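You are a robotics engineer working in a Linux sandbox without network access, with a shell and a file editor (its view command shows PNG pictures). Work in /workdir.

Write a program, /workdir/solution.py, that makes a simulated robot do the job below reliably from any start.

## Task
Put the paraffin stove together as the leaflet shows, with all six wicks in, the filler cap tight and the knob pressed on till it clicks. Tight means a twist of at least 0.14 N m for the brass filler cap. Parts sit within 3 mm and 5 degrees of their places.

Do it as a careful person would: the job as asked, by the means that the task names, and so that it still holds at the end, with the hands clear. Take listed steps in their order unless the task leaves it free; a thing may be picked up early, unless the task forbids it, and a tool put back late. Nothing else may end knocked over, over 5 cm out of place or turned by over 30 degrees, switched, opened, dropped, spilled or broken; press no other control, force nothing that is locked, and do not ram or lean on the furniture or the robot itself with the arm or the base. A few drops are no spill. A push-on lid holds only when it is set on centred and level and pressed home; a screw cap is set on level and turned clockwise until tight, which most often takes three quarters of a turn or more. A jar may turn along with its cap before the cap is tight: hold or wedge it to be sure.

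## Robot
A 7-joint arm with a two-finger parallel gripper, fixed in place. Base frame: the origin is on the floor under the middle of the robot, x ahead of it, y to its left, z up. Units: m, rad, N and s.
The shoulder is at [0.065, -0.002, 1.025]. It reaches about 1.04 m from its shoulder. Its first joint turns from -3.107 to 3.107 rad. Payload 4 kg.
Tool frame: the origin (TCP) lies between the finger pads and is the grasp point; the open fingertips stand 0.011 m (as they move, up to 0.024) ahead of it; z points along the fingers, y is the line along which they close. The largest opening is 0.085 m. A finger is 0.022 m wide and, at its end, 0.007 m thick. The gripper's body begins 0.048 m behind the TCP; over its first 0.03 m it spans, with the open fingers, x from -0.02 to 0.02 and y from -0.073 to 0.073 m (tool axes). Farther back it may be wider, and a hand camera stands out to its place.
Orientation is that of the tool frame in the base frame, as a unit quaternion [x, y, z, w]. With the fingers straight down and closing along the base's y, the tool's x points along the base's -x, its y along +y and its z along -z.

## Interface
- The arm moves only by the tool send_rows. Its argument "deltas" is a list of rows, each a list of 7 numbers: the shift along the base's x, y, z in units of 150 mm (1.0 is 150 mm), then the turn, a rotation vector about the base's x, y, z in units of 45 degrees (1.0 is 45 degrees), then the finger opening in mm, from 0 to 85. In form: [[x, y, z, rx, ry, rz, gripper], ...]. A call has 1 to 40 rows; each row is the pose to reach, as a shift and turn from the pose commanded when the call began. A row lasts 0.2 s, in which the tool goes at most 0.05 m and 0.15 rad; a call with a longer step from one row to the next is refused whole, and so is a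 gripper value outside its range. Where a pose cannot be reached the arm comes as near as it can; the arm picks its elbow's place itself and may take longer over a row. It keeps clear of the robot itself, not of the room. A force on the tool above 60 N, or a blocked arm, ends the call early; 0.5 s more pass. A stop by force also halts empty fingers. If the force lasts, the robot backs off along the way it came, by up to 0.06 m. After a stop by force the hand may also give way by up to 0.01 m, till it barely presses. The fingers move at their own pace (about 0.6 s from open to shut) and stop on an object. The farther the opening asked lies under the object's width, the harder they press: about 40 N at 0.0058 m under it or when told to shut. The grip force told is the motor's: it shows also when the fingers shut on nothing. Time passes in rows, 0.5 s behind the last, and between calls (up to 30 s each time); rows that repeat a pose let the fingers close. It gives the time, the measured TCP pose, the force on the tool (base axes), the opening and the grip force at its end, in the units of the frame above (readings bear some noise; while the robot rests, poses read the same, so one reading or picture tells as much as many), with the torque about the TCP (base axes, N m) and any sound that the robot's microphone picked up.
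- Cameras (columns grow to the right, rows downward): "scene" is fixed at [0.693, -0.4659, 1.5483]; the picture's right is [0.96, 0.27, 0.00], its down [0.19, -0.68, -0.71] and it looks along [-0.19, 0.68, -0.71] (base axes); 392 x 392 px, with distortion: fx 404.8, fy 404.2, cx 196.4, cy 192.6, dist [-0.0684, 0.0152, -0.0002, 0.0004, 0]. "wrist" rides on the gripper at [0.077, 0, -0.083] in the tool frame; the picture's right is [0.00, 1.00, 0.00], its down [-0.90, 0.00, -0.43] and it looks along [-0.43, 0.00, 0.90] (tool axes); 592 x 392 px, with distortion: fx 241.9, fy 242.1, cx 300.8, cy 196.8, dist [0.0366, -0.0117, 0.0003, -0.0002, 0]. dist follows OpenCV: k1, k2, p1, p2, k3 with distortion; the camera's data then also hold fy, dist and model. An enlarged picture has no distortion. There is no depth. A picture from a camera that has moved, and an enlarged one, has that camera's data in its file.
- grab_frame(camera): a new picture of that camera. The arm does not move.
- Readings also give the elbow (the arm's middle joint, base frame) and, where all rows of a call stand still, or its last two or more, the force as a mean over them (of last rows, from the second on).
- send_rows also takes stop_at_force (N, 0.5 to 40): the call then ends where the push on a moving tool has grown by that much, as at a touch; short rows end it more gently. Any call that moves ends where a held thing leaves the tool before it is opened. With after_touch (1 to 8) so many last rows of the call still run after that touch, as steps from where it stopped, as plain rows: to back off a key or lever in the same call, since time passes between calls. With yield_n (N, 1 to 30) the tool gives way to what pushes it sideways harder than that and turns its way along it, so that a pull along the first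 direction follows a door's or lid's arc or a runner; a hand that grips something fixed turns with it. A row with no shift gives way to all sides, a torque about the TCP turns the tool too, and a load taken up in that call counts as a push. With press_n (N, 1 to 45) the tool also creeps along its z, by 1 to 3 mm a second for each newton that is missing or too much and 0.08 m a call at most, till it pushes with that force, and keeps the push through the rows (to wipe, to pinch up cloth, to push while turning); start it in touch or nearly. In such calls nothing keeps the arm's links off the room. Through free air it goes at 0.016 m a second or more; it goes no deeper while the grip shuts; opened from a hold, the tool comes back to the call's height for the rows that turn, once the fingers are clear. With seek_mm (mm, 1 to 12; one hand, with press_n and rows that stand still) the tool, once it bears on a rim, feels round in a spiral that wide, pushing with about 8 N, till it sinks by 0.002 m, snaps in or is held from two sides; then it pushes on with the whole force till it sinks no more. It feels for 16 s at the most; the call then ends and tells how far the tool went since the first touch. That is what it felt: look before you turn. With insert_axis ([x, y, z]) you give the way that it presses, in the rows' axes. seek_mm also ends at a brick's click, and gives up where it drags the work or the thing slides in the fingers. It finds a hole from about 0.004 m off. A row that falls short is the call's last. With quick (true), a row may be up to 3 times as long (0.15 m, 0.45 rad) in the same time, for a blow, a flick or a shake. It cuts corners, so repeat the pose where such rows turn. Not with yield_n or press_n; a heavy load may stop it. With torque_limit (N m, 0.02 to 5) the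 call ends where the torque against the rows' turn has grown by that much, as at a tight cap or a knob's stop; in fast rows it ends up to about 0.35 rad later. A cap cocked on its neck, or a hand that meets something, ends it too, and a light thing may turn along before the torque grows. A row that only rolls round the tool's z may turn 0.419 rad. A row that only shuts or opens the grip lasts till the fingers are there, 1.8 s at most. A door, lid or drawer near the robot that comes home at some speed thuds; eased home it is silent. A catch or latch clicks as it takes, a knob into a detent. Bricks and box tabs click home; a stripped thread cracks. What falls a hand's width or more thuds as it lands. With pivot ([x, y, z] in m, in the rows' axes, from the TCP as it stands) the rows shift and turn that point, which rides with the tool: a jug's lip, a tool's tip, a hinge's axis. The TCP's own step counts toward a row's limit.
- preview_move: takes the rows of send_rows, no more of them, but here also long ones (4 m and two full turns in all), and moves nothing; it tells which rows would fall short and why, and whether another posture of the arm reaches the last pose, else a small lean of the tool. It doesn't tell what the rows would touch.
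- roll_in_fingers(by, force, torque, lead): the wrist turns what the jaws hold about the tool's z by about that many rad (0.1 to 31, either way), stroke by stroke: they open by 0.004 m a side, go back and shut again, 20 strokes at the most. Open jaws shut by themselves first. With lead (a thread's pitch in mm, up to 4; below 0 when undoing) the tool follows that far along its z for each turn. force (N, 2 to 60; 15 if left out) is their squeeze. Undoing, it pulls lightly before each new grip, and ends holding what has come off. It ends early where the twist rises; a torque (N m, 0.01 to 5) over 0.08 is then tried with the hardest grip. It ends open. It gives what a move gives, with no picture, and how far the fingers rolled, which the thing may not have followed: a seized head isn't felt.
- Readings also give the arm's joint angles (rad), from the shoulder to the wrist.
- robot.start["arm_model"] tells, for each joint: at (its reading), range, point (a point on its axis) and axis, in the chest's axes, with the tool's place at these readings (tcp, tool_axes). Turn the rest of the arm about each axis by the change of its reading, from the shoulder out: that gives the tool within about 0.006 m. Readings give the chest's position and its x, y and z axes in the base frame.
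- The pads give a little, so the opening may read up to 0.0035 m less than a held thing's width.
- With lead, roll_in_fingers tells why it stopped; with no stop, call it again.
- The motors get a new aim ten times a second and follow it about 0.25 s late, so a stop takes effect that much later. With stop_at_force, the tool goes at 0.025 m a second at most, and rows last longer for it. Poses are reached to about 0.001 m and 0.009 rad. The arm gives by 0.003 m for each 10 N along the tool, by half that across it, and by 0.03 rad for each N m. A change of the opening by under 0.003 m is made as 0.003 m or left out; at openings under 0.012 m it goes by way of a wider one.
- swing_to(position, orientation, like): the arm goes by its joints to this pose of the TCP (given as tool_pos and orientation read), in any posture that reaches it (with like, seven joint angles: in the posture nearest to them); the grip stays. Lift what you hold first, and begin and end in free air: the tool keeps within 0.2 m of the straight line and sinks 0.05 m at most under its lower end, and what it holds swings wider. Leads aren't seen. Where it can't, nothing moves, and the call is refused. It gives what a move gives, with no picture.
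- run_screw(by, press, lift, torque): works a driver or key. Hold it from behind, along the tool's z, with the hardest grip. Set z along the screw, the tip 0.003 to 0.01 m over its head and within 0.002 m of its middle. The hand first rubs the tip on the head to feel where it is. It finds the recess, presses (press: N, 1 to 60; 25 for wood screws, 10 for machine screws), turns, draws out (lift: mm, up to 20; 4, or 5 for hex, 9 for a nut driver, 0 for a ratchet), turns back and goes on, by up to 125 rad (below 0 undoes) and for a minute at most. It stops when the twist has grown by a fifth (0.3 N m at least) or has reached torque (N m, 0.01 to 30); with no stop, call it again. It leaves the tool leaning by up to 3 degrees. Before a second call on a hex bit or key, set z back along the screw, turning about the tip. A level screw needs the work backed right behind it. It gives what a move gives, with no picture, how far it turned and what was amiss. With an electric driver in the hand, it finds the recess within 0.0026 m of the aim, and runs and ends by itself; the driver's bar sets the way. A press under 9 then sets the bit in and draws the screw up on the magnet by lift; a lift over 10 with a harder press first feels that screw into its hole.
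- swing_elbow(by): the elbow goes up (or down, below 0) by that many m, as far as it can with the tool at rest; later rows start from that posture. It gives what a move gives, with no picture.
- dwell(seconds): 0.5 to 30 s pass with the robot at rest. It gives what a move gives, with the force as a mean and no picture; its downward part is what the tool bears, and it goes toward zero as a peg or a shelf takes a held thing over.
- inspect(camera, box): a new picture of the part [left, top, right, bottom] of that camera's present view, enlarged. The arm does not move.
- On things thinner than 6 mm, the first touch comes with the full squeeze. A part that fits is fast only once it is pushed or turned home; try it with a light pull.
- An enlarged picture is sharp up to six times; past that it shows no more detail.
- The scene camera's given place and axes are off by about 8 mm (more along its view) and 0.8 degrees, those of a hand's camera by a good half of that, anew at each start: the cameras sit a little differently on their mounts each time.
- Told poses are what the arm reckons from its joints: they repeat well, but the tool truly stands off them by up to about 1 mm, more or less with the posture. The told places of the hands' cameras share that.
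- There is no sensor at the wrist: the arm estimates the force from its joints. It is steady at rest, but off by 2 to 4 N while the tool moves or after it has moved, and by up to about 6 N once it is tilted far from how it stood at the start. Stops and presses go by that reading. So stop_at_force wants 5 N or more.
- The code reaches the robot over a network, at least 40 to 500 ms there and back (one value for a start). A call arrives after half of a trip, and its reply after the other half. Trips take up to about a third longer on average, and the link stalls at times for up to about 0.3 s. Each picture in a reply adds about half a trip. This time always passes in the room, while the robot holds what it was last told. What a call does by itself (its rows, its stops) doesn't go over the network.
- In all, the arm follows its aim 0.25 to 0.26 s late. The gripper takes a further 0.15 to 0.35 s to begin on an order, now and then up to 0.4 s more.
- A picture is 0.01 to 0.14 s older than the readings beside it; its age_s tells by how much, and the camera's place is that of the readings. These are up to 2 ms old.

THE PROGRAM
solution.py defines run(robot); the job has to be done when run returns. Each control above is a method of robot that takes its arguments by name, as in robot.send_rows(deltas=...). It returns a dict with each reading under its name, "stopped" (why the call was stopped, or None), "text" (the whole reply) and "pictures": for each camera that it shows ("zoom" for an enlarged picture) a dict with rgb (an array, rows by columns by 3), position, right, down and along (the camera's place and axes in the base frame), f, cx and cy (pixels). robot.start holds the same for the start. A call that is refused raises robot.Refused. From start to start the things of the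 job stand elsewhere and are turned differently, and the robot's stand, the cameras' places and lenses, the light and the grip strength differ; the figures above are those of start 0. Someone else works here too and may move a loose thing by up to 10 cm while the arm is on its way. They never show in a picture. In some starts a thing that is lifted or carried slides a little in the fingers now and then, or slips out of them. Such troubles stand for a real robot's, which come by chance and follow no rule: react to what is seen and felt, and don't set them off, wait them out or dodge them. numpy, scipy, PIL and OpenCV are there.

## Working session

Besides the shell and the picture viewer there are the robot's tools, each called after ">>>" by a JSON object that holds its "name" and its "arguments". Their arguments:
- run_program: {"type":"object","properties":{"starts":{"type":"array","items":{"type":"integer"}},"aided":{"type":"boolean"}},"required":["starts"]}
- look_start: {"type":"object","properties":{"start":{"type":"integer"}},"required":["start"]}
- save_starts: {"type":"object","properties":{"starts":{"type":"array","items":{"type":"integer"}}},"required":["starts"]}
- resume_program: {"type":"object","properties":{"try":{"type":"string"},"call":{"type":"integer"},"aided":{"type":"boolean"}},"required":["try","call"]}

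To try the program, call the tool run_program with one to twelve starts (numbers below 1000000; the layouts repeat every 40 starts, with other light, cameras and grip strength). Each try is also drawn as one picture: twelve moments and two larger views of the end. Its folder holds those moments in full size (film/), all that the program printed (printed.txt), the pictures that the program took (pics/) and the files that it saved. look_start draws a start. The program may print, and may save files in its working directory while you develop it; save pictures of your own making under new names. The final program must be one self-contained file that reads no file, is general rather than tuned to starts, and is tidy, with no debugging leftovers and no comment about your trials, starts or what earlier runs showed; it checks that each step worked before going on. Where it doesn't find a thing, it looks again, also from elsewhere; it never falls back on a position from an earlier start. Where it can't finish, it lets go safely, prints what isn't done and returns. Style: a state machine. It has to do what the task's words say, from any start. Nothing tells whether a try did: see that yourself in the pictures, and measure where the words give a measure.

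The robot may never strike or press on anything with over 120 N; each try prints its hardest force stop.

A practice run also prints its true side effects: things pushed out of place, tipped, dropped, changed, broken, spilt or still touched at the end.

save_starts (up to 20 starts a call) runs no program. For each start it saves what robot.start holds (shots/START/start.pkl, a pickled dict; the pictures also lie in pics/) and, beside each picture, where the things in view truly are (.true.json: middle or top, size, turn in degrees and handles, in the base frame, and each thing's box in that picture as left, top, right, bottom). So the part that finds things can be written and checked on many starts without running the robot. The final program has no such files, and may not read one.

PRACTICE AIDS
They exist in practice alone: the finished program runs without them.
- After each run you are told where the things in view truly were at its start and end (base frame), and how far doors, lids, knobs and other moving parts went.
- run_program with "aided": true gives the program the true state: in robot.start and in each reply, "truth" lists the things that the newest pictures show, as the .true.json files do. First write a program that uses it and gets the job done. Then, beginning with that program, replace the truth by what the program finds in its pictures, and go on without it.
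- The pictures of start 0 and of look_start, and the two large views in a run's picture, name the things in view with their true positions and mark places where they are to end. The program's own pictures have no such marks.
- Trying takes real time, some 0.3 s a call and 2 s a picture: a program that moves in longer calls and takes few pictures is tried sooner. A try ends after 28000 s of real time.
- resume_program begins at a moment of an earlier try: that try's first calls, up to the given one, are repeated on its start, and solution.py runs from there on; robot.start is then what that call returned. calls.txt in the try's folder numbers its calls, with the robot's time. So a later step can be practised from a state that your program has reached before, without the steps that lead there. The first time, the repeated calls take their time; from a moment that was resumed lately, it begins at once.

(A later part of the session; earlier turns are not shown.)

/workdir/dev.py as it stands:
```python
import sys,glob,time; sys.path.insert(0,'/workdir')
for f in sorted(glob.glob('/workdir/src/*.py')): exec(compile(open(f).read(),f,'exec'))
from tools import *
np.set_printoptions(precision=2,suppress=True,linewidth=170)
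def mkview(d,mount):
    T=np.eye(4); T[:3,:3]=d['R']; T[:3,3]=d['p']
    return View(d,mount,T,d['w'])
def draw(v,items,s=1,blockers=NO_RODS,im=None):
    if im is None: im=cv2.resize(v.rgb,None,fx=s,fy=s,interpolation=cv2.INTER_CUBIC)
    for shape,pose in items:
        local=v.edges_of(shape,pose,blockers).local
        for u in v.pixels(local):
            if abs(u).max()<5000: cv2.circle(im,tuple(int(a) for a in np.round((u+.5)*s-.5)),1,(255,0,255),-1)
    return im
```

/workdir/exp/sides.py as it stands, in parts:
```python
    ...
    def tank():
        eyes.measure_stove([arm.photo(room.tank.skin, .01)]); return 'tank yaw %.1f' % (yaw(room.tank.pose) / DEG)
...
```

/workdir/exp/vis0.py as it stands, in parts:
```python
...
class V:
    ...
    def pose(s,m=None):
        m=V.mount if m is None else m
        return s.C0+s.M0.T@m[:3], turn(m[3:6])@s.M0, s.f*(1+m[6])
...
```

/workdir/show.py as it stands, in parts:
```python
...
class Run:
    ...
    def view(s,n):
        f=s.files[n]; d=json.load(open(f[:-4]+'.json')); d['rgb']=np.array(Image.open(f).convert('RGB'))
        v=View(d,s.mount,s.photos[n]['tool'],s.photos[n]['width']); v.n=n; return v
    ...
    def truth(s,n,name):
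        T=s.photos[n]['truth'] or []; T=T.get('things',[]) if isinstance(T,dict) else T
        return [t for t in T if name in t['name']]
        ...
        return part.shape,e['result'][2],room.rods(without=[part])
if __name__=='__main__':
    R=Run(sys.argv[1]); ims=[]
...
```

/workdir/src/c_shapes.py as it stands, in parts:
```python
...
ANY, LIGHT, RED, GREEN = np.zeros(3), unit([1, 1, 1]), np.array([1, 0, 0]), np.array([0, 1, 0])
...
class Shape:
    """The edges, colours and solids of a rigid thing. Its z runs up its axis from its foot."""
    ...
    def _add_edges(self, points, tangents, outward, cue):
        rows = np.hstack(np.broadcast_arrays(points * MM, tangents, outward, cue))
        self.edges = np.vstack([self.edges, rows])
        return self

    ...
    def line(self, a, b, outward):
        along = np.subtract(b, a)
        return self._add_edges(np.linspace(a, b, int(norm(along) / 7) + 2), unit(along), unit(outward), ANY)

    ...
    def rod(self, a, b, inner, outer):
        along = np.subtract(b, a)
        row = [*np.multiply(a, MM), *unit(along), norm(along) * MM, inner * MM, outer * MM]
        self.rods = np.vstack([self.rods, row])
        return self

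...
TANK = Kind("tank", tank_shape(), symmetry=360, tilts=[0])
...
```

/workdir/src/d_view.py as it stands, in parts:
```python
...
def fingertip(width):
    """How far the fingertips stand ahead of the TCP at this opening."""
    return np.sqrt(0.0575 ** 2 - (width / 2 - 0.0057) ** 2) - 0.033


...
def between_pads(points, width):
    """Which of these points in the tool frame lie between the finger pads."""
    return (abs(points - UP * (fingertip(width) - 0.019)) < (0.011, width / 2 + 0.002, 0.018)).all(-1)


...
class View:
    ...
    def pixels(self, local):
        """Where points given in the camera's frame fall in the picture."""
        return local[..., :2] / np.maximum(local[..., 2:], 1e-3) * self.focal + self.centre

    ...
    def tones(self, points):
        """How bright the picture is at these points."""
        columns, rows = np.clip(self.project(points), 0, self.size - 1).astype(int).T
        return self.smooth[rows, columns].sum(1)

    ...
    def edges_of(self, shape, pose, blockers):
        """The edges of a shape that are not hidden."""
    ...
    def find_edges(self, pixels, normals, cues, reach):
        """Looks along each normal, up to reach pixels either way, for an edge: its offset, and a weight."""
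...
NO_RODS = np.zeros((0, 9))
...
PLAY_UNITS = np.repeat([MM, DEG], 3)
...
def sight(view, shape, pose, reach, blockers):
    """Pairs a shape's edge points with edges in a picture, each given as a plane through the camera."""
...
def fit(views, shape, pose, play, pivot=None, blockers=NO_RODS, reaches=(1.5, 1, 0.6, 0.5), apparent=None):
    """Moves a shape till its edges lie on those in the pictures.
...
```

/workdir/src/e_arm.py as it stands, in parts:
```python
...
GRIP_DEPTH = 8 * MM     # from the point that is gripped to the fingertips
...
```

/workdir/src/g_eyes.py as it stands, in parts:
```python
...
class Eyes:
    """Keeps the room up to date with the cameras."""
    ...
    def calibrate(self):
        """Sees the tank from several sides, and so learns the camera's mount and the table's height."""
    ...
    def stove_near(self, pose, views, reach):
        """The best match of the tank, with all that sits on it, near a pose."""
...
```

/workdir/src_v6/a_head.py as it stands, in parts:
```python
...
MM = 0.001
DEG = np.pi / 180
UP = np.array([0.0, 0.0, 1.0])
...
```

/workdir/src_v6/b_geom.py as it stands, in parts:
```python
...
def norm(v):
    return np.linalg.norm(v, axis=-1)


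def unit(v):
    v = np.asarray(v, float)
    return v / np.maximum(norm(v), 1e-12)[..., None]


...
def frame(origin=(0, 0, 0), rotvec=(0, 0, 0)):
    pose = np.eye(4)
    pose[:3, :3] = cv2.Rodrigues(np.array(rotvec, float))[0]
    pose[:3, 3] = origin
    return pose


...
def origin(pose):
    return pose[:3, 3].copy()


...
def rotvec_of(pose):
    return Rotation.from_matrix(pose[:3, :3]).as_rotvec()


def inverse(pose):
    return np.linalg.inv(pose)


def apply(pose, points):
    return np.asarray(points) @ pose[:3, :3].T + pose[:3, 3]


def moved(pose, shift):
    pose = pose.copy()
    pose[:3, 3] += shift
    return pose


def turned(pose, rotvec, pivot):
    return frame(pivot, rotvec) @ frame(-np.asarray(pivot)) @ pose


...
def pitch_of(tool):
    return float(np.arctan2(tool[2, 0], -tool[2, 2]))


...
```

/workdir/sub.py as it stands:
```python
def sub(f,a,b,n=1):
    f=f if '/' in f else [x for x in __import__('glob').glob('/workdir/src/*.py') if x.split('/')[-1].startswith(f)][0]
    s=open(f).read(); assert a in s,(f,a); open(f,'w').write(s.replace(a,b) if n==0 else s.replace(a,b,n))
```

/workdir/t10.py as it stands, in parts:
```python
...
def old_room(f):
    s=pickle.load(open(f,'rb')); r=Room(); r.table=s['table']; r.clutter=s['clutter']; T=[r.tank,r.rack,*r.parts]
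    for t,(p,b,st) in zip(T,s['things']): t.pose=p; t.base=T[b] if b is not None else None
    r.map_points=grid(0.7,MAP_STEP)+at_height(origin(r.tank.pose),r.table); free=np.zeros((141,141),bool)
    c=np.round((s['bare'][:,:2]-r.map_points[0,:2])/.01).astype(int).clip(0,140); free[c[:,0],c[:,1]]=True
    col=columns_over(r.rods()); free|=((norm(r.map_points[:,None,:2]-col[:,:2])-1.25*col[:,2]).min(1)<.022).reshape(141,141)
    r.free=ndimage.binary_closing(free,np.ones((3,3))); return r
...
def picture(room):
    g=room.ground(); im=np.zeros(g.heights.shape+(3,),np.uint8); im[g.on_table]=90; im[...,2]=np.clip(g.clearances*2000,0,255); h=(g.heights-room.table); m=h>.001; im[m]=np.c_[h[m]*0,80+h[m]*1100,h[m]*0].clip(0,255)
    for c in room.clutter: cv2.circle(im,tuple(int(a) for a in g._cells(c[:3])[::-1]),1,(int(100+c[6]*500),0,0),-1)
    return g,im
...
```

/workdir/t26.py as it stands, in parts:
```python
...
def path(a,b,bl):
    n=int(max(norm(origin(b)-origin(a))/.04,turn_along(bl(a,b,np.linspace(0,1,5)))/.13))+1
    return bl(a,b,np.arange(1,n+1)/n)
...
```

View /workdir/tmp/show.png

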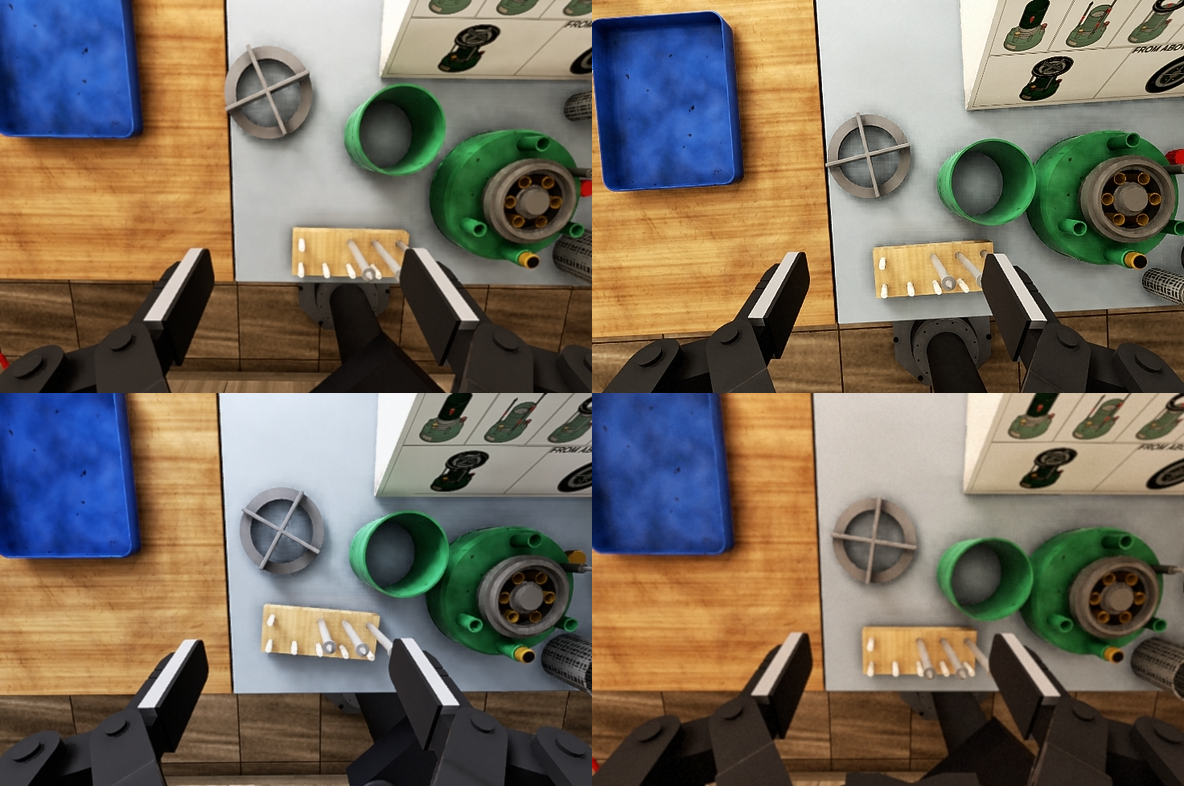

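```bash
cd /workdir && cat > t57.py <<'EOF'
from show import *
def strips(width, a=1.2, b=7.2, z0=0, z1=37.5, x=11):
    s=Shape(); tip=fingertip(width)/MM; half=width/2/MM
    for side in (1,-1):
        for y,o in ((a,-1),(b,1)):
            s._add_edges(np.linspace((x,side*(half+y),tip-z0-3),(x,side*(half+y),tip-z1+3),8),UP,(0,side*o,0),LIGHT)
        s._add_edges(np.linspace((x,side*(half+a+1.5),tip-z1),(x,side*(half+b-1.5),tip-z1),3),(0,1,0),-UP,LIGHT)
        s._add_edges(np.linspace((x,side*(half+a+1.5),tip-z0),(x,side*(half+b-1.5),tip-z0),3),(0,1,0),UP,ANY)
    return s
def meas(v):
    s=strips(v.width); tool=v.tool; v.tool=None
    e=v.edges_of(s,tool,NO_RODS); px=v.pixels(e.local); ps=np.median(e.local[:,2])/v.focal
    off,w=v.find_edges(px,e.normals,e.cues,3*MM/ps)
    p=px+off[:,None]*e.normals
    cam=inverse(tool)@v.camera
    rays=np.c_[(p-v.centre)/v.focal,np.ones(len(p))]@cam[:3,:3].T
    P=origin(cam)+rays*((0.011-cam[0,3])/rays[:,0])[:,None]
    v.tool=tool
    d=(P-e.points)*1e3
    d=d.reshape(2,22,3)
    return np.array([[np.median(d[k,:8,1]),np.median(d[k,8:16,1]),np.median(d[k,16:19,2]),np.median(d[k,19:,2])] for k in (0,1)]).ravel()
if __name__=='__main__':
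    A=[]
    for d in sorted(glob.glob('runs/02[5-8]_start*')):
        run=d.split('/')[-1]
        try: R=Run(run)
        except Exception as ex: continue
        ns=[n for n in range(5,18) if abs(R.view(n).focal-R.view(0).focal)<1]
        m=np.median([meas(R.view(n)) for n in ns],0); A.append(m)
        print(run,m,'y shift %.2f'%((m[0]+m[1]+m[4]+m[5])/4),'spread %.2f'%((m[0]+m[1]-m[4]-m[5])/4), 'z %.2f'%((m[2]+m[6])/2))
    print(np.mean(A,0),np.std(A,0))
EOF
python t57.py
```

```text
025_start10 [ 1.02  0.3   0.3  -2.73  0.18  0.88  0.63 -2.23] y shift 0.59 spread 0.06 z 0.47
025_start11 [-1.47 -2.06 -0.51 -3.74 -1.05 -0.53 -0.14 -3.04] y shift -1.28 spread -0.49 z -0.33
025_start12 [ 0.38 -0.18 -0.4  -2.92 -0.4   0.2  -0.72 -3.14] y shift -0.00 spread 0.10 z -0.56
025_start13 [ 0.92  0.31  0.87 -2.11  0.38  1.11  0.18 -0.7 ] y shift 0.68 spread -0.07 z 0.52
025_start14 [ 2.13  1.67  0.46 -2.88  0.42  0.95  0.5  -2.12] y shift 1.29 spread 0.61 z 0.48
025_start9 [ 1.86  1.15  2.31 -0.76 -0.96 -0.27  2.3  -0.08] y shift 0.45 spread 1.06 z 2.31
026_start16 [-0.53 -1.32  0.59 -2.3  -1.14 -0.34  0.85 -1.79] y shift -0.83 spread -0.09 z 0.72
026_start17 [ 0.2  -0.63  0.31 -2.6  -0.81  0.04  0.58 -2.27] y shift -0.30 spread 0.09 z 0.45
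026_start18 [ 1.95  1.35  0.81 -2.28  0.67  1.35  0.33 -2.21] y shift 1.33 spread 0.32 z 0.57
026_start19 [ 2.09  1.32  1.97 -0.88 -0.    0.79  1.4  -1.36] y shift 1.05 spread 0.65 z 1.69
027_start42 [ 0.12 -0.46 -0.69 -3.65  0.94  1.52 -0.77 -3.78] y shift 0.53 spread -0.70 z -0.73
027_start45 [ 0.91  0.25  0.84 -1.89 -0.08  0.56  0.1  -2.46] y shift 0.41 spread 0.17 z 0.47
027_start47 [ 0.33 -0.19  1.21 -1.51 -1.06 -0.47  0.83 -1.58] y shift -0.35 spread 0.42 z 1.02
027_start51 [ 0.56 -0.18 -0.83 -4.26  0.99  1.73 -1.06 -4.43] y shift 0.78 spread -0.58 z -0.95
027_start53 [ 1.01  0.42  0.85 -2.1  -0.82 -0.2   0.58 -1.55] y shift 0.10 spread 0.61 z 0.71
027_start58 [ 1.64  0.89  0.49 -2.54  0.65  1.43  0.16 -2.66] y shift 1.15 spread 0.11 z 0.33
028_start80 [-0.22 -1.17 -1.78 -4.92 -0.53  0.38 -1.28 -1.43] y shift -0.39 spread -0.31 z -1.53
028_start81 [ 0.87 -0.03 -0.29 -3.19  0.21  1.14 -0.14 -2.94] y shift 0.55 spread -0.13 z -0.21
028_start82 [ 0.71 -0.08  0.29 -3.08  0.38  1.35 -0.76 -2.98] y shift 0.59 spread -0.28 z -0.24
028_start83 [-0.56 -1.23  0.39 -2.5  -1.54 -0.86  0.51 -2.64] y shift -1.05 spread 0.15 z 0.45
028_start84 [-0.89 -1.57  0.37 -2.52 -2.48 -1.89  1.1  -1.58] y shift -1.71 spread 0.48 z 0.74
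028_start85 [ 1.05  0.62  1.38 -1.32 -0.56 -0.12  1.75 -0.79] y shift 0.25 spread 0.59 z 1.56
028_start86 [ 0.98  0.45  0.31 -2.64  0.11  0.75 -0.58 -2.94] y shift 0.57 spread 0.14 z -0.14
028_start87 [ 0.47 -0.32 -0.91 -4.3   1.08  1.93 -1.31 -4.44] y shift 0.79 spread -0.71 z -1.11
028_start88 [ 1.92  1.49  1.07 -2.13  0.65  1.07  0.58 -1.8 ] y shift 1.28 spread 0.42 z 0.83
028_start95 [ 0.38 -0.41  0.6  -2.88  0.14  0.98 -0.34 -3.32] y shift 0.27 spread -0.29 z 0.13
028_start96 [ 2.17  1.53  0.14 -3.51  2.42  3.02 -1.44 -4.69] y shift 2.29 spread -0.43 z -0.65
028_start97 [ 1.8   1.21  0.9  -1.65  0.36  0.97  0.69 -1.98] y shift 1.08 spread 0.42 z 0.79
[ 0.78  0.11  0.39 -2.64 -0.07  0.62  0.16 -2.39] [0.95 0.99 0.86 0.97 0.96 0.98 0.92 1.11]
```

```bash
cd /workdir && cp -r src src_v7 && cat src/b_geom.py && cat mk.sh sub.py
```

```text
# ---------------------------------------------------------------- geometry

def norm(v):
    return np.linalg.norm(v, axis=-1)


def unit(v):
    v = np.asarray(v, float)
    return v / np.maximum(norm(v), 1e-12)[..., None]


def wrap(angle, period=2 * np.pi):
    return (angle + period / 2) % period - period / 2


def compass(angle):
    """Level unit vectors at these angles from the x axis."""
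    return np.stack([np.cos(angle), np.sin(angle), np.zeros_like(angle, float)], -1)


def bearing(v):
    return float(np.arctan2(v[1], v[0]))


def angle_between(a, b):
    return float(np.arctan2(norm(np.cross(a, b)), np.dot(a, b)))


def flat_distance(a, b):
    return float(np.hypot(a[0] - b[0], a[1] - b[1]))


def at_height(point, z):
    return np.array([point[0], point[1], z], float)


def frame(origin=(0, 0, 0), rotvec=(0, 0, 0)):
    pose = np.eye(4)
    pose[:3, :3] = cv2.Rodrigues(np.array(rotvec, float))[0]
    pose[:3, 3] = origin
    return pose


def frames(shifts, rotvecs=None):
    poses = np.tile(np.eye(4), (len(shifts), 1, 1))
    poses[:, :3, 3] = shifts
    if rotvecs is not None:
        poses[:, :3, :3] = Rotation.from_rotvec(rotvecs).as_matrix()
    return poses


def spin(angle):
    return frame(rotvec=UP * angle)


def origin(pose):
    return pose[:3, 3].copy()


def axis(pose):
    return pose[:3, 2].copy()


def yaw(pose):
    return bearing(pose[:3, 0])


def rotvec_of(pose):
    return Rotation.from_matrix(pose[:3, :3]).as_rotvec()


def inverse(pose):
    return np.linalg.inv(pose)


def apply(pose, points):
    return np.asarray(points) @ pose[:3, :3].T + pose[:3, 3]


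def moved(pose, shift):
    pose = pose.copy()
    pose[:3, 3] += shift
    return pose


def turned(pose, rotvec, pivot):
    return frame(pivot, rotvec) @ frame(-np.asarray(pivot)) @ pose


def swing(a, b):
    """The rotation vector of the shortest turn from direction a to direction b."""
    return unit(np.cross(a, b)) * angle_between(a, b)


def grid(half, step, u=(1, 0, 0), v=(0, 1, 0)):
    """Shifts that fill a square in the plane of u and v."""
    ticks = np.arange(-round(half / step), round(half / step) + 1) * step
    return (ticks[:, None, None] * np.array(u) + ticks[None, :, None] * np.array(v)).reshape(-1, 3)


def tilt_of(pose):
    return angle_between(axis(pose), UP)


def hand_down(point, heading, pitch=0.0):
    """The tool at a point, fingers down, its camera toward heading; pitch swings the fingers to the camera's side."""
    return frame(point, UP * heading) @ frame(rotvec=(np.pi, 0, 0)) @ frame(rotvec=(0, pitch, 0))


def heading_of(tool):
    return bearing(tool[:3, 1]) + np.pi / 2


def pitch_of(tool):
    return float(np.arctan2(tool[2, 0], -tool[2, 2]))


def azimuth_of(point):
    return bearing(point - SHOULDER)


def rod_coordinates(points, rods):
    """For each point and each rod: the distance along the rod's axis from its foot, and the offset from the axis."""
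    offset = np.asarray(points)[..., None, :] - rods[:, 0:3]
    along = (offset * rods[:, 3:6]).sum(-1)
    return along, offset - along[..., None] * rods[:, 3:6]


def place_rods(pose, rods):
    """Rods are hollow cylinders, one to a row: foot (3), direction (3), length, inner radius, outer radius."""
    return np.hstack([apply(pose, rods[:, 0:3]), rods[:, 3:6] @ pose[:3, :3].T, rods[:, 6:]])


def rod_distances(points, rods):
    """How far each point is from each rod; below zero inside it."""
    along, offset = rod_coordinates(points, rods)
    radius = norm(offset)
    across = np.maximum(radius - rods[:, 8], np.where(rods[:, 7] > 0, rods[:, 7] - radius, -1))
    beyond = np.maximum(-along, along - rods[:, 6])
    return np.hypot(np.maximum(across, 0), np.maximum(beyond, 0)) + np.minimum(np.maximum(across, beyond), 0)


def columns_over(rods):
    """Upright columns that cover these rods, one to a row: x, y, radius, top."""
    columns = []
    for rod in rods:
        slant = norm(rod[3:5])
        lower, upper = sorted([rod[0:3], rod[0:3] + rod[3:6] * rod[6]], key=lambda end: end[2])
        for x, y, z in np.linspace(upper, lower, round(slant * rod[6] / max(rod[8], 8 * MM)) + 1):
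            columns.append([x, y, rod[8], z + rod[8] * slant])
    return np.reshape(columns, (-1, 4))


def behind_rods(points, eye, rods):
    """Whether the line from each point to the eye runs through one of the rods."""
    along, offset = rod_coordinates(points, rods)
    eye_along, eye_offset = rod_coordinates(eye, rods)
    rise, run = eye_along - along + 1e-12, eye_offset - offset
    ends = np.stack([-along / rise, (rods[:, 6] - along) / rise])
    first, last = np.maximum(ends.min(0), 0), np.minimum(ends.max(0), 1)
    speed = (run * run).sum(-1) + 1e-12
    nearest = -(offset * run).sum(-1) / speed
    miss = (offset * offset).sum(-1) - nearest ** 2 * speed

    def share_within(radius):
        half = np.sqrt(np.maximum(radius ** 2 - miss, 0) / speed)
        return np.maximum(np.minimum(last, nearest + half) - np.maximum(first, nearest - half), 0)

    inside = share_within(rods[:, 8] - 0.2 * MM) - share_within(rods[:, 7])
    return (inside * norm(eye - points)[:, None] > 1.5 * MM).any(1)


def behind_boxes(points, eye, boxes):
    """Whether the line from each point to the eye runs through one of the boxes, given as pairs of corners."""
    ends = (boxes - points[:, None, None]) / (eye - points + 1e-12)[:, None, None]
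    return (np.maximum(ends.min(2).max(-1), 0) < np.minimum(ends.max(2).min(-1), 1)).any(1)
#!/bin/bash
cd /workdir; cat src/*.py "$@" > solution.py; python -c "import solution"
def sub(f,a,b,n=1):
    f=f if '/' in f else [x for x in __import__('glob').glob('/workdir/src/*.py') if x.split('/')[-1].startswith(f)][0]
    s=open(f).read(); assert a in s,(f,a); open(f,'w').write(s.replace(a,b) if n==0 else s.replace(a,b,n))
```

```bash
cd /workdir && python - <<'EOF'
import sys; sys.path.insert(0,'/workdir')
from sub import sub
sub('c_','''    def line(self, a, b, outward):
        along = np.subtract(b, a)
        return self._add_edges(np.linspace(a, b, int(norm(along) / 7) + 2), unit(along), unit(outward), ANY)
''','''    def line(self, a, b, outward, cue=ANY, spacing=7):
        along = np.subtract(b, a)
        return self._add_edges(np.linspace(a, b, int(norm(along) / spacing) + 2), unit(along), unit(outward), cue)
''')
sub('c_','''def tank_shape():''','''def strips_shape():
    """The pale strips on the sides of the wide open fingers, in the tool's frame."""
    shape = Shape()
    for side in (1, -1):
        for y, outward in ((44.2 * side, -side), (49.55 * side, side)):
            shape.line((11, y, -23), (11, y, 6), (0, outward, 0), LIGHT, 2.5)
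        shape.line((11, 45.4 * side, -26.1), (11, 48.4 * side, -26.1), -UP, LIGHT, 0.5)
        shape.rod((0, 47 * side, -26), (0, 47 * side, 9), 0, 3)
    return shape


def tank_shape():''')
sub('d_','''    def __init__(self):
        self.offset = np.eye(4)
''','''    def __init__(self):
        self.offset = np.eye(4)
        self.slack = 5      # how far (mm) the picture may still be off at the TCP
''')
sub('d_','''        seen &= ~between_pads(apply(inverse(self.tool) @ pose, paints[:, :3]), min(self.width, 0.012))
''','''        if self.tool is not None:
            seen &= ~between_pads(apply(inverse(self.tool) @ pose, paints[:, :3]), min(self.width, 0.012))
''')
sub('d_','''    single view, the camera's mount is fitted too.
    """
    pivot = pose if pivot is None else pivot
    mount = views[0].mount
    play = np.r_[play, (4, 4, 8, 0.6, 0.6, 0.6) if apparent else np.zeros(6)] * np.tile(PLAY_UNITS, 2)
    change = np.r_[np.zeros(6), origin(mount.offset), rotvec_of(mount.offset)]
    fitted = pose
''','''    single view, the camera's mount is fitted too: it turns about the TCP.
    """
    pivot = pose if pivot is None else pivot
    mount, offset = views[0].mount, views[0].mount.offset
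    tcp = origin(inverse(views[0].camera) @ views[0].tool) if apparent else np.zeros(3)
    play = np.r_[play, np.repeat([mount.slack, 0.6], 3) * bool(apparent)] * np.tile(PLAY_UNITS, 2)
    change, fitted = np.zeros(12), pose
''')
sub('d_','''                slopes = play * np.c_[pivot_planes, np.cross(levers, pivot_planes), -planes, -np.cross(local, planes)]
''','''                slopes = play * np.c_[pivot_planes, np.cross(levers, pivot_planes),
                                      -planes, np.cross(planes, local - tcp)]
''')
sub('d_','''                mount.offset = frame(change[6:9], change[9:12])
''','''                mount.offset = offset @ turned(frame(change[6:9]), change[9:12], tcp)
''')
sub('g_','''    # ---- the tank
''','''    def sight_fingers(self):
        """Shifts the camera's mount till the open fingers show where they are."""
        arm, strips = self.arm, strips_shape()
        arm.mount.offset = np.eye(4)
        arm.set_opening(0.085)
        view = arm.photo()
        view.tool = None    # the fingers do not hide their own strips
        shifts = np.array(list(product(np.arange(-14, 14.1) * MM, repeat=3)))
        inside, outside = (apply(arm.tool, strips.edges[:, 0:3] + strips.edges[:, 6:9] * out) for out in (-MM, MM))
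        contrast = np.mean([np.clip(np.log((view.tones(a + shifts) + 9) / (view.tones(b + shifts) + 9)), -0.7, 0.7)
                            for a, b in zip(inside, outside)], 0)
        found = fit([view], strips, moved(arm.tool, shifts[contrast.argmax()]), (2, 2, 2, 0, 0, 0))
        self.dbg = contrast.max(), found.score
        if contrast.max() > 0.35:
            arm.mount.offset = inverse(view.told) @ moved(view.told, origin(arm.tool) - origin(found.pose))
        arm.mount.slack = 0.05 if contrast.max() > 0.35 else 5

    # ---- the tank
''')
EOF
cat > t58.py <<'EOF'
from show import *
import t57
class FakeArm:
    def __init__(s,R): s.R=R; s.mount=R.mount; s.queue=[]; s.opening=.085
    def set_opening(s,o): pass
    def photo(s,*a):
        v=s.R.view(s.queue.pop(0)); s.tool=v.tool; s.width=v.width; return v
def recal(R,slack=None):
    room,_=R.room([e for e in R.log if 'snap' in e][0]['snap'])
    arm=FakeArm(R); E=Eyes(arm,room); E.look_at=lambda *a,**k:None
    first=min(n for n in range(2,14) if abs(R.view(n).focal-R.view(0).focal)<1 and abs(R.view(n-1).focal-R.view(0).focal)>1 and n>=6)
    arm.queue=[first-6]; t=time.time(); E.sight_fingers(); t=time.time()-t
    if slack: R.mount.slack=slack
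    arm.queue=list(range(first-4,first)); ok=E.calibrate()
    return ok,E.dbg,room,first,t
if __name__=='__main__':
  for d in sorted(glob.glob('runs/'+sys.argv[1]+'_start*')):
    run=d.split('/')[-1]
    try: R=Run(run)
    except Exception: continue
    old=R.mount.offset.copy(); old_room,_=R.room([e for e in R.log if 'snap' in e][0]['snap'])
    ok,dbg,room,first,t=recal(R)
    tr=R.truth(first,'stove tank'); c=np.array(tr[0]['centre']) if tr else np.zeros(3)
    m=t57.meas(R.view(first))
    print(run,ok,'contrast %.2f score %.2f t %.1f'%(*dbg,t),'old',(c-apply(old_room.tank.pose,TANK.shape.middle))*1e3,'new',(c-apply(room.tank.pose,TANK.shape.middle))*1e3,'rot',rotvec_of(old)/DEG,rotvec_of(R.mount.offset)/DEG,'res y %.2f z %.2f'%((m[0]+m[1]+m[4]+m[5])/4,(m[2]+m[6])/2))
EOF
python t58.py '02[5-8]'
```

```text
025_start10 True contrast 0.69 score 0.59 t 0.3 old [-0.26 -0.47  0.77] new [-0.25 -0.45  0.89] rot [ 0.47 -0.01 -0.34] [ 0.52  0.   -0.11] res y 0.12 z 0.39
025_start11 True contrast 0.66 score 0.56 t 0.2 old [ 1.94 -1.26 -0.01] new [ 1.93 -1.26  0.47] rot [-0.23  0.22  0.45] [-0.38  0.22 -0.07] res y 0.42 z 0.98
025_start12 True contrast 0.70 score 0.60 t 0.2 old [ 0.62 -1.11 -1.26] new [ 0.65 -1.06 -0.75] rot [ 0.15 -0.47 -0.2 ] [ 0.05 -0.49 -0.17] res y 0.01 z 0.17
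025_start13 True contrast 0.68 score 0.56 t 0.2 old [ 1.64 -2.06 -0.13] new [ 1.68 -2.01  0.25] rot [-0.17  0.33  0.26] [-0.34  0.31  0.81] res y -0.37 z 1.27
025_start14 True contrast 0.70 score 0.59 t 0.2 old [-0.99  0.9  -0.17] new [-1.    0.78 -0.04] rot [-0.45  0.3   0.2 ] [-0.35  0.25  1.16] res y -0.45 z 0.42
025_start9 True contrast 0.69 score 0.59 t 0.3 old [-0.35 -1.2   0.04] new [-0.33 -1.21 -0.4 ] rot [-0.2   0.02 -0.5 ] [ 0.28  0.03 -0.23] res y 0.06 z 0.87
026_start16 True contrast 0.70 score 0.62 t 0.2 old [ 0.31 -0.18 -0.15] new [ 0.25 -0.23 -0.48] rot [ 0.05  0.26 -0.  ] [ 0.14  0.25 -0.47] res y -0.20 z -0.05
026_start17 True contrast 0.67 score 0.60 t 0.2 old [ 0.06  0.23 -0.35] new [ 0.07  0.24 -0.22] rot [-0.2  -0.25 -0.13] [-0.29 -0.25 -0.34] res y 0.30 z 0.52
026_start18 True contrast 0.70 score 0.62 t 0.2 old [-0.36 -0.22 -0.64] new [-0.37 -0.29 -0.75] rot [ 0.1  -0.06 -0.22] [ 0.16 -0.03  0.51] res y -0.12 z 0.44
026_start19 True contrast 0.68 score 0.60 t 0.3 old [-0.8  -0.24 -0.02] new [-0.78 -0.2  -0.34] rot [ 0.07  0.29 -0.08] [0.24 0.3  0.71] res y -0.65 z 1.05
027_start42 True contrast 0.70 score 0.60 t 0.3 old [ 0.35  0.4  -0.38] new [0.38 0.42 0.11] rot [-0.05  0.29 -0.25] [-0.41  0.29  0.18] res y -0.20 z 0.05
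027_start45 True contrast 0.70 score 0.61 t 0.2 old [ 0.35 -0.93 -0.96] new [ 0.34 -0.9  -0.83] rot [-0.07 -0.62 -0.4 ] [-0.01 -0.6   0.05] res y -0.04 z 0.21
027_start47 True contrast 0.68 score 0.59 t 0.2 old [ 0.19 -2.24 -0.  ] new [ 0.18 -2.23 -0.5 ] rot [0.67 0.01 0.02] [ 0.84 -0.01 -0.13] res y -0.03 z 0.45
027_start51 True contrast 0.69 score 0.61 t 0.3 old [ 0.78  0.89 -0.05] new [0.79 0.92 0.46] rot [ 0.26  0.6  -0.25] [-0.17  0.55  0.22] res y -0.10 z 0.35
027_start53 True contrast 0.68 score 0.61 t 0.3 old [ 0.61 -1.16 -0.42] new [ 0.64 -1.19 -0.25] rot [-0.38 -0.06 -0.07] [-0.35 -0.06  0.18] res y -0.09 z 0.81
027_start58 True contrast 0.70 score 0.61 t 0.3 old [ 0.02 -0.24 -0.39] new [-0.09 -0.25 -0.4 ] rot [ 0.16 -0.63 -0.03] [ 0.17 -0.54  0.74] res y -0.67 z 0.30
028_start80 True contrast 0.69 score 0.59 t 0.2 old [ 0.45  0.44 -1.27] new [ 0.43  0.77 -0.03] rot [ 0.14 -0.2  -0.25] [-0.35 -0.24 -0.49] res y 0.62 z 0.77
028_start81 True contrast 0.70 score 0.62 t 0.2 old [-0.9   0.35 -0.12] new [-0.91  0.31 -0.01] rot [0.25 0.15 0.09] [0.15 0.17 0.63] res y -0.14 z 0.05
028_start82 True contrast 0.69 score 0.61 t 0.3 old [ 0.89 -0.33 -1.25] new [ 0.88 -0.38 -1.21] rot [-0.28 -0.6  -0.29] [-0.46 -0.57  0.24] res y -0.25 z 0.29
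028_start83 True contrast 0.70 score 0.58 t 0.2 old [ 0.32 -1.13  0.3 ] new [ 0.33 -1.14  0.49] rot [0.48 0.42 0.32] [ 0.5   0.4  -0.08] res y 0.04 z 0.32
028_start84 True contrast 0.70 score 0.61 t 0.2 old [ 0.15 -1.08 -0.34] new [ 0.18 -1.02 -0.59] rot [-0.1  -0.14  0.3 ] [ 0.17 -0.15 -0.36] res y -0.59 z -0.34
028_start85 True contrast 0.68 score 0.59 t 0.2 old [-1.78  0.7   0.28] new [-1.89  0.69 -0.35] rot [ 0.15  0.31 -0.16] [0.53 0.29 0.17] res y -0.02 z -0.24
028_start86 True contrast 0.70 score 0.60 t 0.2 old [ 1.03 -1.84 -0.31] new [ 1.07 -1.85 -0.19] rot [-0.37 -0.24 -0.31] [-0.37 -0.24 -0.04] res y 0.07 z -0.34
028_start87 True contrast 0.66 score 0.59 t 0.2 old [ 0.94 -0.99  0.05] new [ 0.86 -1.01  0.35] rot [ 0.59 -0.31 -0.16] [ 0.24 -0.28  0.17] res y 0.07 z -0.17
028_start88 True contrast 0.70 score 0.59 t 0.3 old [-0.49 -0.39 -0.3 ] new [-0.44 -0.4  -0.27] rot [ 0.1  -0.01 -0.02] [0.15 0.06 0.71] res y -0.58 z 0.68
028_start95 True contrast 0.68 score 0.61 t 0.3 old [ 1.04 -0.17 -0.28] new [ 1.05 -0.17  0.01] rot [-0.53  0.06 -0.29] [-0.79  0.04 -0.2 ] res y 0.08 z 1.15
028_start96 True contrast 0.70 score 0.61 t 0.2 old [ 1.29  0.89 -0.41] new [ 1.29  0.83 -0.11] rot [-0.08 -0.44 -0.79] [-0.32 -0.37  0.33] res y -0.21 z 0.28
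028_start97 True contrast 0.70 score 0.61 t 0.2 old [-0.6   0.09 -0.03] new [-0.61  0.1  -0.13] rot [-0.03  0.23 -0.05] [0.07 0.27 0.53] res y -0.31 z 0.29
```

```bash
cd /workdir && cp src_v7/d_view.py src_v7/g_eyes.py src/ && python - <<'EOF'
import sys; sys.path.insert(0,'/workdir')
from sub import sub
sub('d_','''    def __init__(self):
        self.offset = np.eye(4)
''','''    def __init__(self):
        self.offset = np.eye(4)
        self.anchor = None      # edges that ride with the camera: their points in its told frame, planes and weights
''')
sub('d_','''        seen &= ~between_pads(apply(inverse(self.tool) @ pose, paints[:, :3]), min(self.width, 0.012))
''','''        if self.tool is not None:
            seen &= ~between_pads(apply(inverse(self.tool) @ pose, paints[:, :3]), min(self.width, 0.012))
''')
sub('d_','''                matrix, vector = matrix + weighted @ slopes, vector - weighted @ errors
''','''                matrix, vector = matrix + weighted @ slopes, vector - weighted @ errors
            if apparent and mount.anchor:
                points, planes, weights = mount.anchor
                local = apply(inverse(mount.offset), points)
                slopes = play * np.c_[0 * local, 0 * local, -planes, -np.cross(local, planes)]
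                weighted = slopes.T * weights
                matrix, vector = matrix + weighted @ slopes, vector - weighted @ (local * planes).sum(1)
''')
sub('g_','''    # ---- the tank
''','''    def sight_fingers(self):
        """Finds the open fingers in a picture. They are what the camera's mount is most surely known by."""
        arm, strips = self.arm, strips_shape()
        arm.set_opening(0.085)
        view = arm.photo()
        view.tool = None    # the fingers do not hide their own strips
        shifts = np.array(list(product(np.arange(-14, 14.1) * MM, repeat=3)))
        inside, outside = (apply(arm.tool, strips.edges[:, 0:3] + strips.edges[:, 6:9] * out) for out in (-MM, MM))
        contrast = np.mean([np.clip(np.log((view.tones(a + shifts) + 9) / (view.tones(b + shifts) + 9)), -0.7, 0.7)
                            for a, b in zip(inside, outside)], 0)
        found = fit([view], strips, moved(arm.tool, shifts[contrast.argmax()]), (2, 2, 2, 1, 1, 1))
        self.dbg = contrast.max(), found.score
        if contrast.max() > 0.4:
            _, points, planes, weights = sight(view, strips, found.pose, 0.5 * MM, NO_RODS)
            arm.mount.anchor = apply(inverse(view.told) @ arm.tool, points), planes, KK[0] * weights

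    # ---- the tank
''')
EOF
cat > t58.py <<'EOF'
from show import *
import t57, dev
KK=dev.KK=[300]
class FakeArm:
    def __init__(s,R): s.R=R; s.mount=R.mount; s.queue=[]; s.opening=.085
    def set_opening(s,o): pass
    def photo(s,*a):
        v=s.R.view(s.queue.pop(0)); s.tool=v.tool; s.width=v.width; return v
def recal(R):
    room,_=R.room([e for e in R.log if 'snap' in e][0]['snap'])
    arm=FakeArm(R); E=Eyes(arm,room); E.look_at=lambda *a,**k:None
    first=min(n for n in range(2,14) if abs(R.view(n).focal-R.view(0).focal)<1 and abs(R.view(n-1).focal-R.view(0).focal)>1 and n>=6)
    R.mount.offset=np.eye(4)
    arm.queue=[first-6]; t=time.time(); E.sight_fingers(); t=time.time()-t
    arm.queue=list(range(first-4,first)); ok=E.calibrate()
    return ok,E.dbg,room,first,t
def stove_err(R,table):
    out=[]
    for e in [e for e in R.log if e['what']=='measure_stove' and len(e['views'])==2][::5]:
        room,part=R.room(e['snap']); dz=table-room.table; room.table=table
        for t in (room.tank,room.rack,*room.parts):
            if t.pose is not None: t.pose[2,3]+=dz
        E=Eyes(FakeArm(R),room); tr=R.truth(e['views'][0],'stove tank')
        if not tr: continue
        f=E.stove_near(room.tank.pose,[R.view(n) for n in e['views']],4*MM)
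        d=(np.array(tr[0]['centre'])-apply(f.pose,TANK.shape.middle))*1e3
        if norm(d)<5: out.append([*d[:2],f.score])
    return np.array(out)
def held_score(R):
    out=[]
    for e in [e for e in R.log if e['what']=='measure_held'][::3]:
        room,part=R.room(e['snap']); v=R.view(e['views'][0]); pose=v.tool@e['args'][0]
        pads=v.tool@frame(UP*(fingertip(v.width)-GRIP_DEPTH),(0,-pitch_of(v.tool),0))
        out.append(fit([v],part.shape,pose,(1.5,0.2,1,1.5,2,1.5),pads).score)
    return np.mean(out)
if __name__=='__main__':
  KK[0]=float(sys.argv[2]); A=[]
  for d in sorted(glob.glob('runs/'+sys.argv[1]+'_start*')):
    run=d.split('/')[-1]
    try: R=Run(run)
    except Exception: continue
    old=R.mount.offset.copy(); old_room,_=R.room([e for e in R.log if 'snap' in e][0]['snap'])
    s0=stove_err(R,old_room.table); h0=held_score(R)
    ok,dbg,room,first,t=recal(R)
    s1=stove_err(R,room.table); h1=held_score(R)
    m=t57.meas(R.view(first)); rms=lambda s: np.sqrt((s[:,:2]**2).sum(1).mean())
    A.append([rms(s0),rms(s1),s0[:,2].mean(),s1[:,2].mean(),h0,h1,(old_room.table-.74)*1e3,(room.table-.74)*1e3])
    print(run,ok,'%.2f %.2f'%dbg,np.array(A[-1]),'rot',rotvec_of(R.mount.offset)/DEG,'res y %.2f z %.2f'%((m[0]+m[1]+m[4]+m[5])/4,(m[2]+m[6])/2))
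  np.set_printoptions(precision=3); print(np.mean(A,0),np.std(A,0))
EOF
(python t58.py '028' 300 > tmp/a.txt &  python t58.py '025' 300 > tmp/b.txt; wait); cat tmp/a.txt tmp/b.txt
```

```text
028_start80 True 0.69 0.62 [0.7  0.7  0.66 0.66 0.67 0.65 1.27 0.36] rot [-0.24 -0.29 -0.48] res y 0.43 z 0.02
028_start81 True 0.70 0.62 [ 0.82  0.54  0.66  0.66  0.57  0.64  0.12 -0.18] rot [ 0.12  0.37 -0.07] res y 0.13 z 0.17
028_start82 True 0.69 0.61 [0.57 0.77 0.62 0.62 0.61 0.62 1.25 1.6 ] rot [-0.36 -0.63  0.23] res y -0.14 z 0.02
028_start83 True 0.70 0.61 [ 1.22  0.88  0.67  0.66  0.58  0.65 -0.3  -0.29] rot [0.52 0.14 0.38] res y 0.01 z 0.19
028_start84 True 0.70 0.61 [2.04 1.26 0.68 0.69 0.55 0.67 0.34 0.67] rot [ 0.17 -0.2  -0.05] res y -0.72 z -0.26
028_start85 True 0.68 0.60 [ 2.21  2.    0.63  0.63  0.59  0.61 -0.28  0.9 ] rot [ 0.57  0.36 -0.29] res y 0.06 z 0.01
028_start86 True 0.70 0.60 [1.63 1.72 0.66 0.66 0.66 0.66 0.31 0.47] rot [-0.29 -0.3   0.22] res y 0.04 z -0.54
028_start87 True 0.66 0.59 [ 1.37  1.37  0.67  0.66  0.54  0.63 -0.05  0.37] rot [ 0.37 -0.13 -0.09] res y 0.12 z 0.06
028_start88 True 0.70 0.60 [1.18 1.2  0.66 0.67 0.54 0.68 0.3  0.54] rot [0.2  0.28 0.2 ] res y -0.27 z 0.46
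028_start95 True 0.68 0.61 [1.32 1.19 0.66 0.67 0.6  0.61 0.28 0.56] rot [-0.62 -0.05  0.07] res y 0.01 z 0.66
028_start96 True 0.70 0.61 [2.21 0.71 0.63 0.65 0.54 0.64 0.41 0.8 ] rot [-0.17 -0.07 -0.13] res y -0.07 z 0.12
028_start97 True 0.70 0.61 [1.05 0.93 0.65 0.64 0.61 0.63 0.03 0.23] rot [ 0.09  0.54 -0.08] res y -0.11 z 0.24
[1.36  1.107 0.655 0.655 0.588 0.641 0.307 0.504] [0.539 0.42  0.017 0.017 0.043 0.021 0.48  0.474]
025_start10 True 0.69 0.61 [ 1.04  0.98  0.68  0.67  0.64  0.69 -0.77 -0.65] rot [ 0.54  0.32 -0.63] res y 0.07 z 0.22
025_start11 True 0.66 0.59 [2.63 2.12 0.59 0.57 0.47 0.52 0.01 1.07] rot [-0.08  0.1   0.31] res y 0.38 z 0.37
025_start12 True 0.70 0.60 [0.81 0.81 0.66 0.66 0.63 0.61 1.26 0.89] rot [ 0.08 -0.56  0.06] res y -0.08 z 0.16
025_start13 True 0.68 0.60 [1.59 1.91 0.62 0.62 0.57 0.62 0.13 0.57] rot [-0.15  0.39  0.56] res y -0.05 z 0.36
025_start14 False 0.70 0.60 [1.22 1.5  0.64 0.49 0.5  0.4  0.17 0.17] rot [0. 0. 0.] res y 0.63 z 0.60
025_start9 True 0.69 0.60 [ 1.25  1.05  0.67  0.67  0.61  0.64 -0.04  0.44] rot [ 0.27  0.35 -0.69] res y -0.04 z 0.42
[1.424 1.395 0.643 0.613 0.57  0.581 0.128 0.415] [0.589 0.488 0.033 0.064 0.063 0.092 0.597 0.558]
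```

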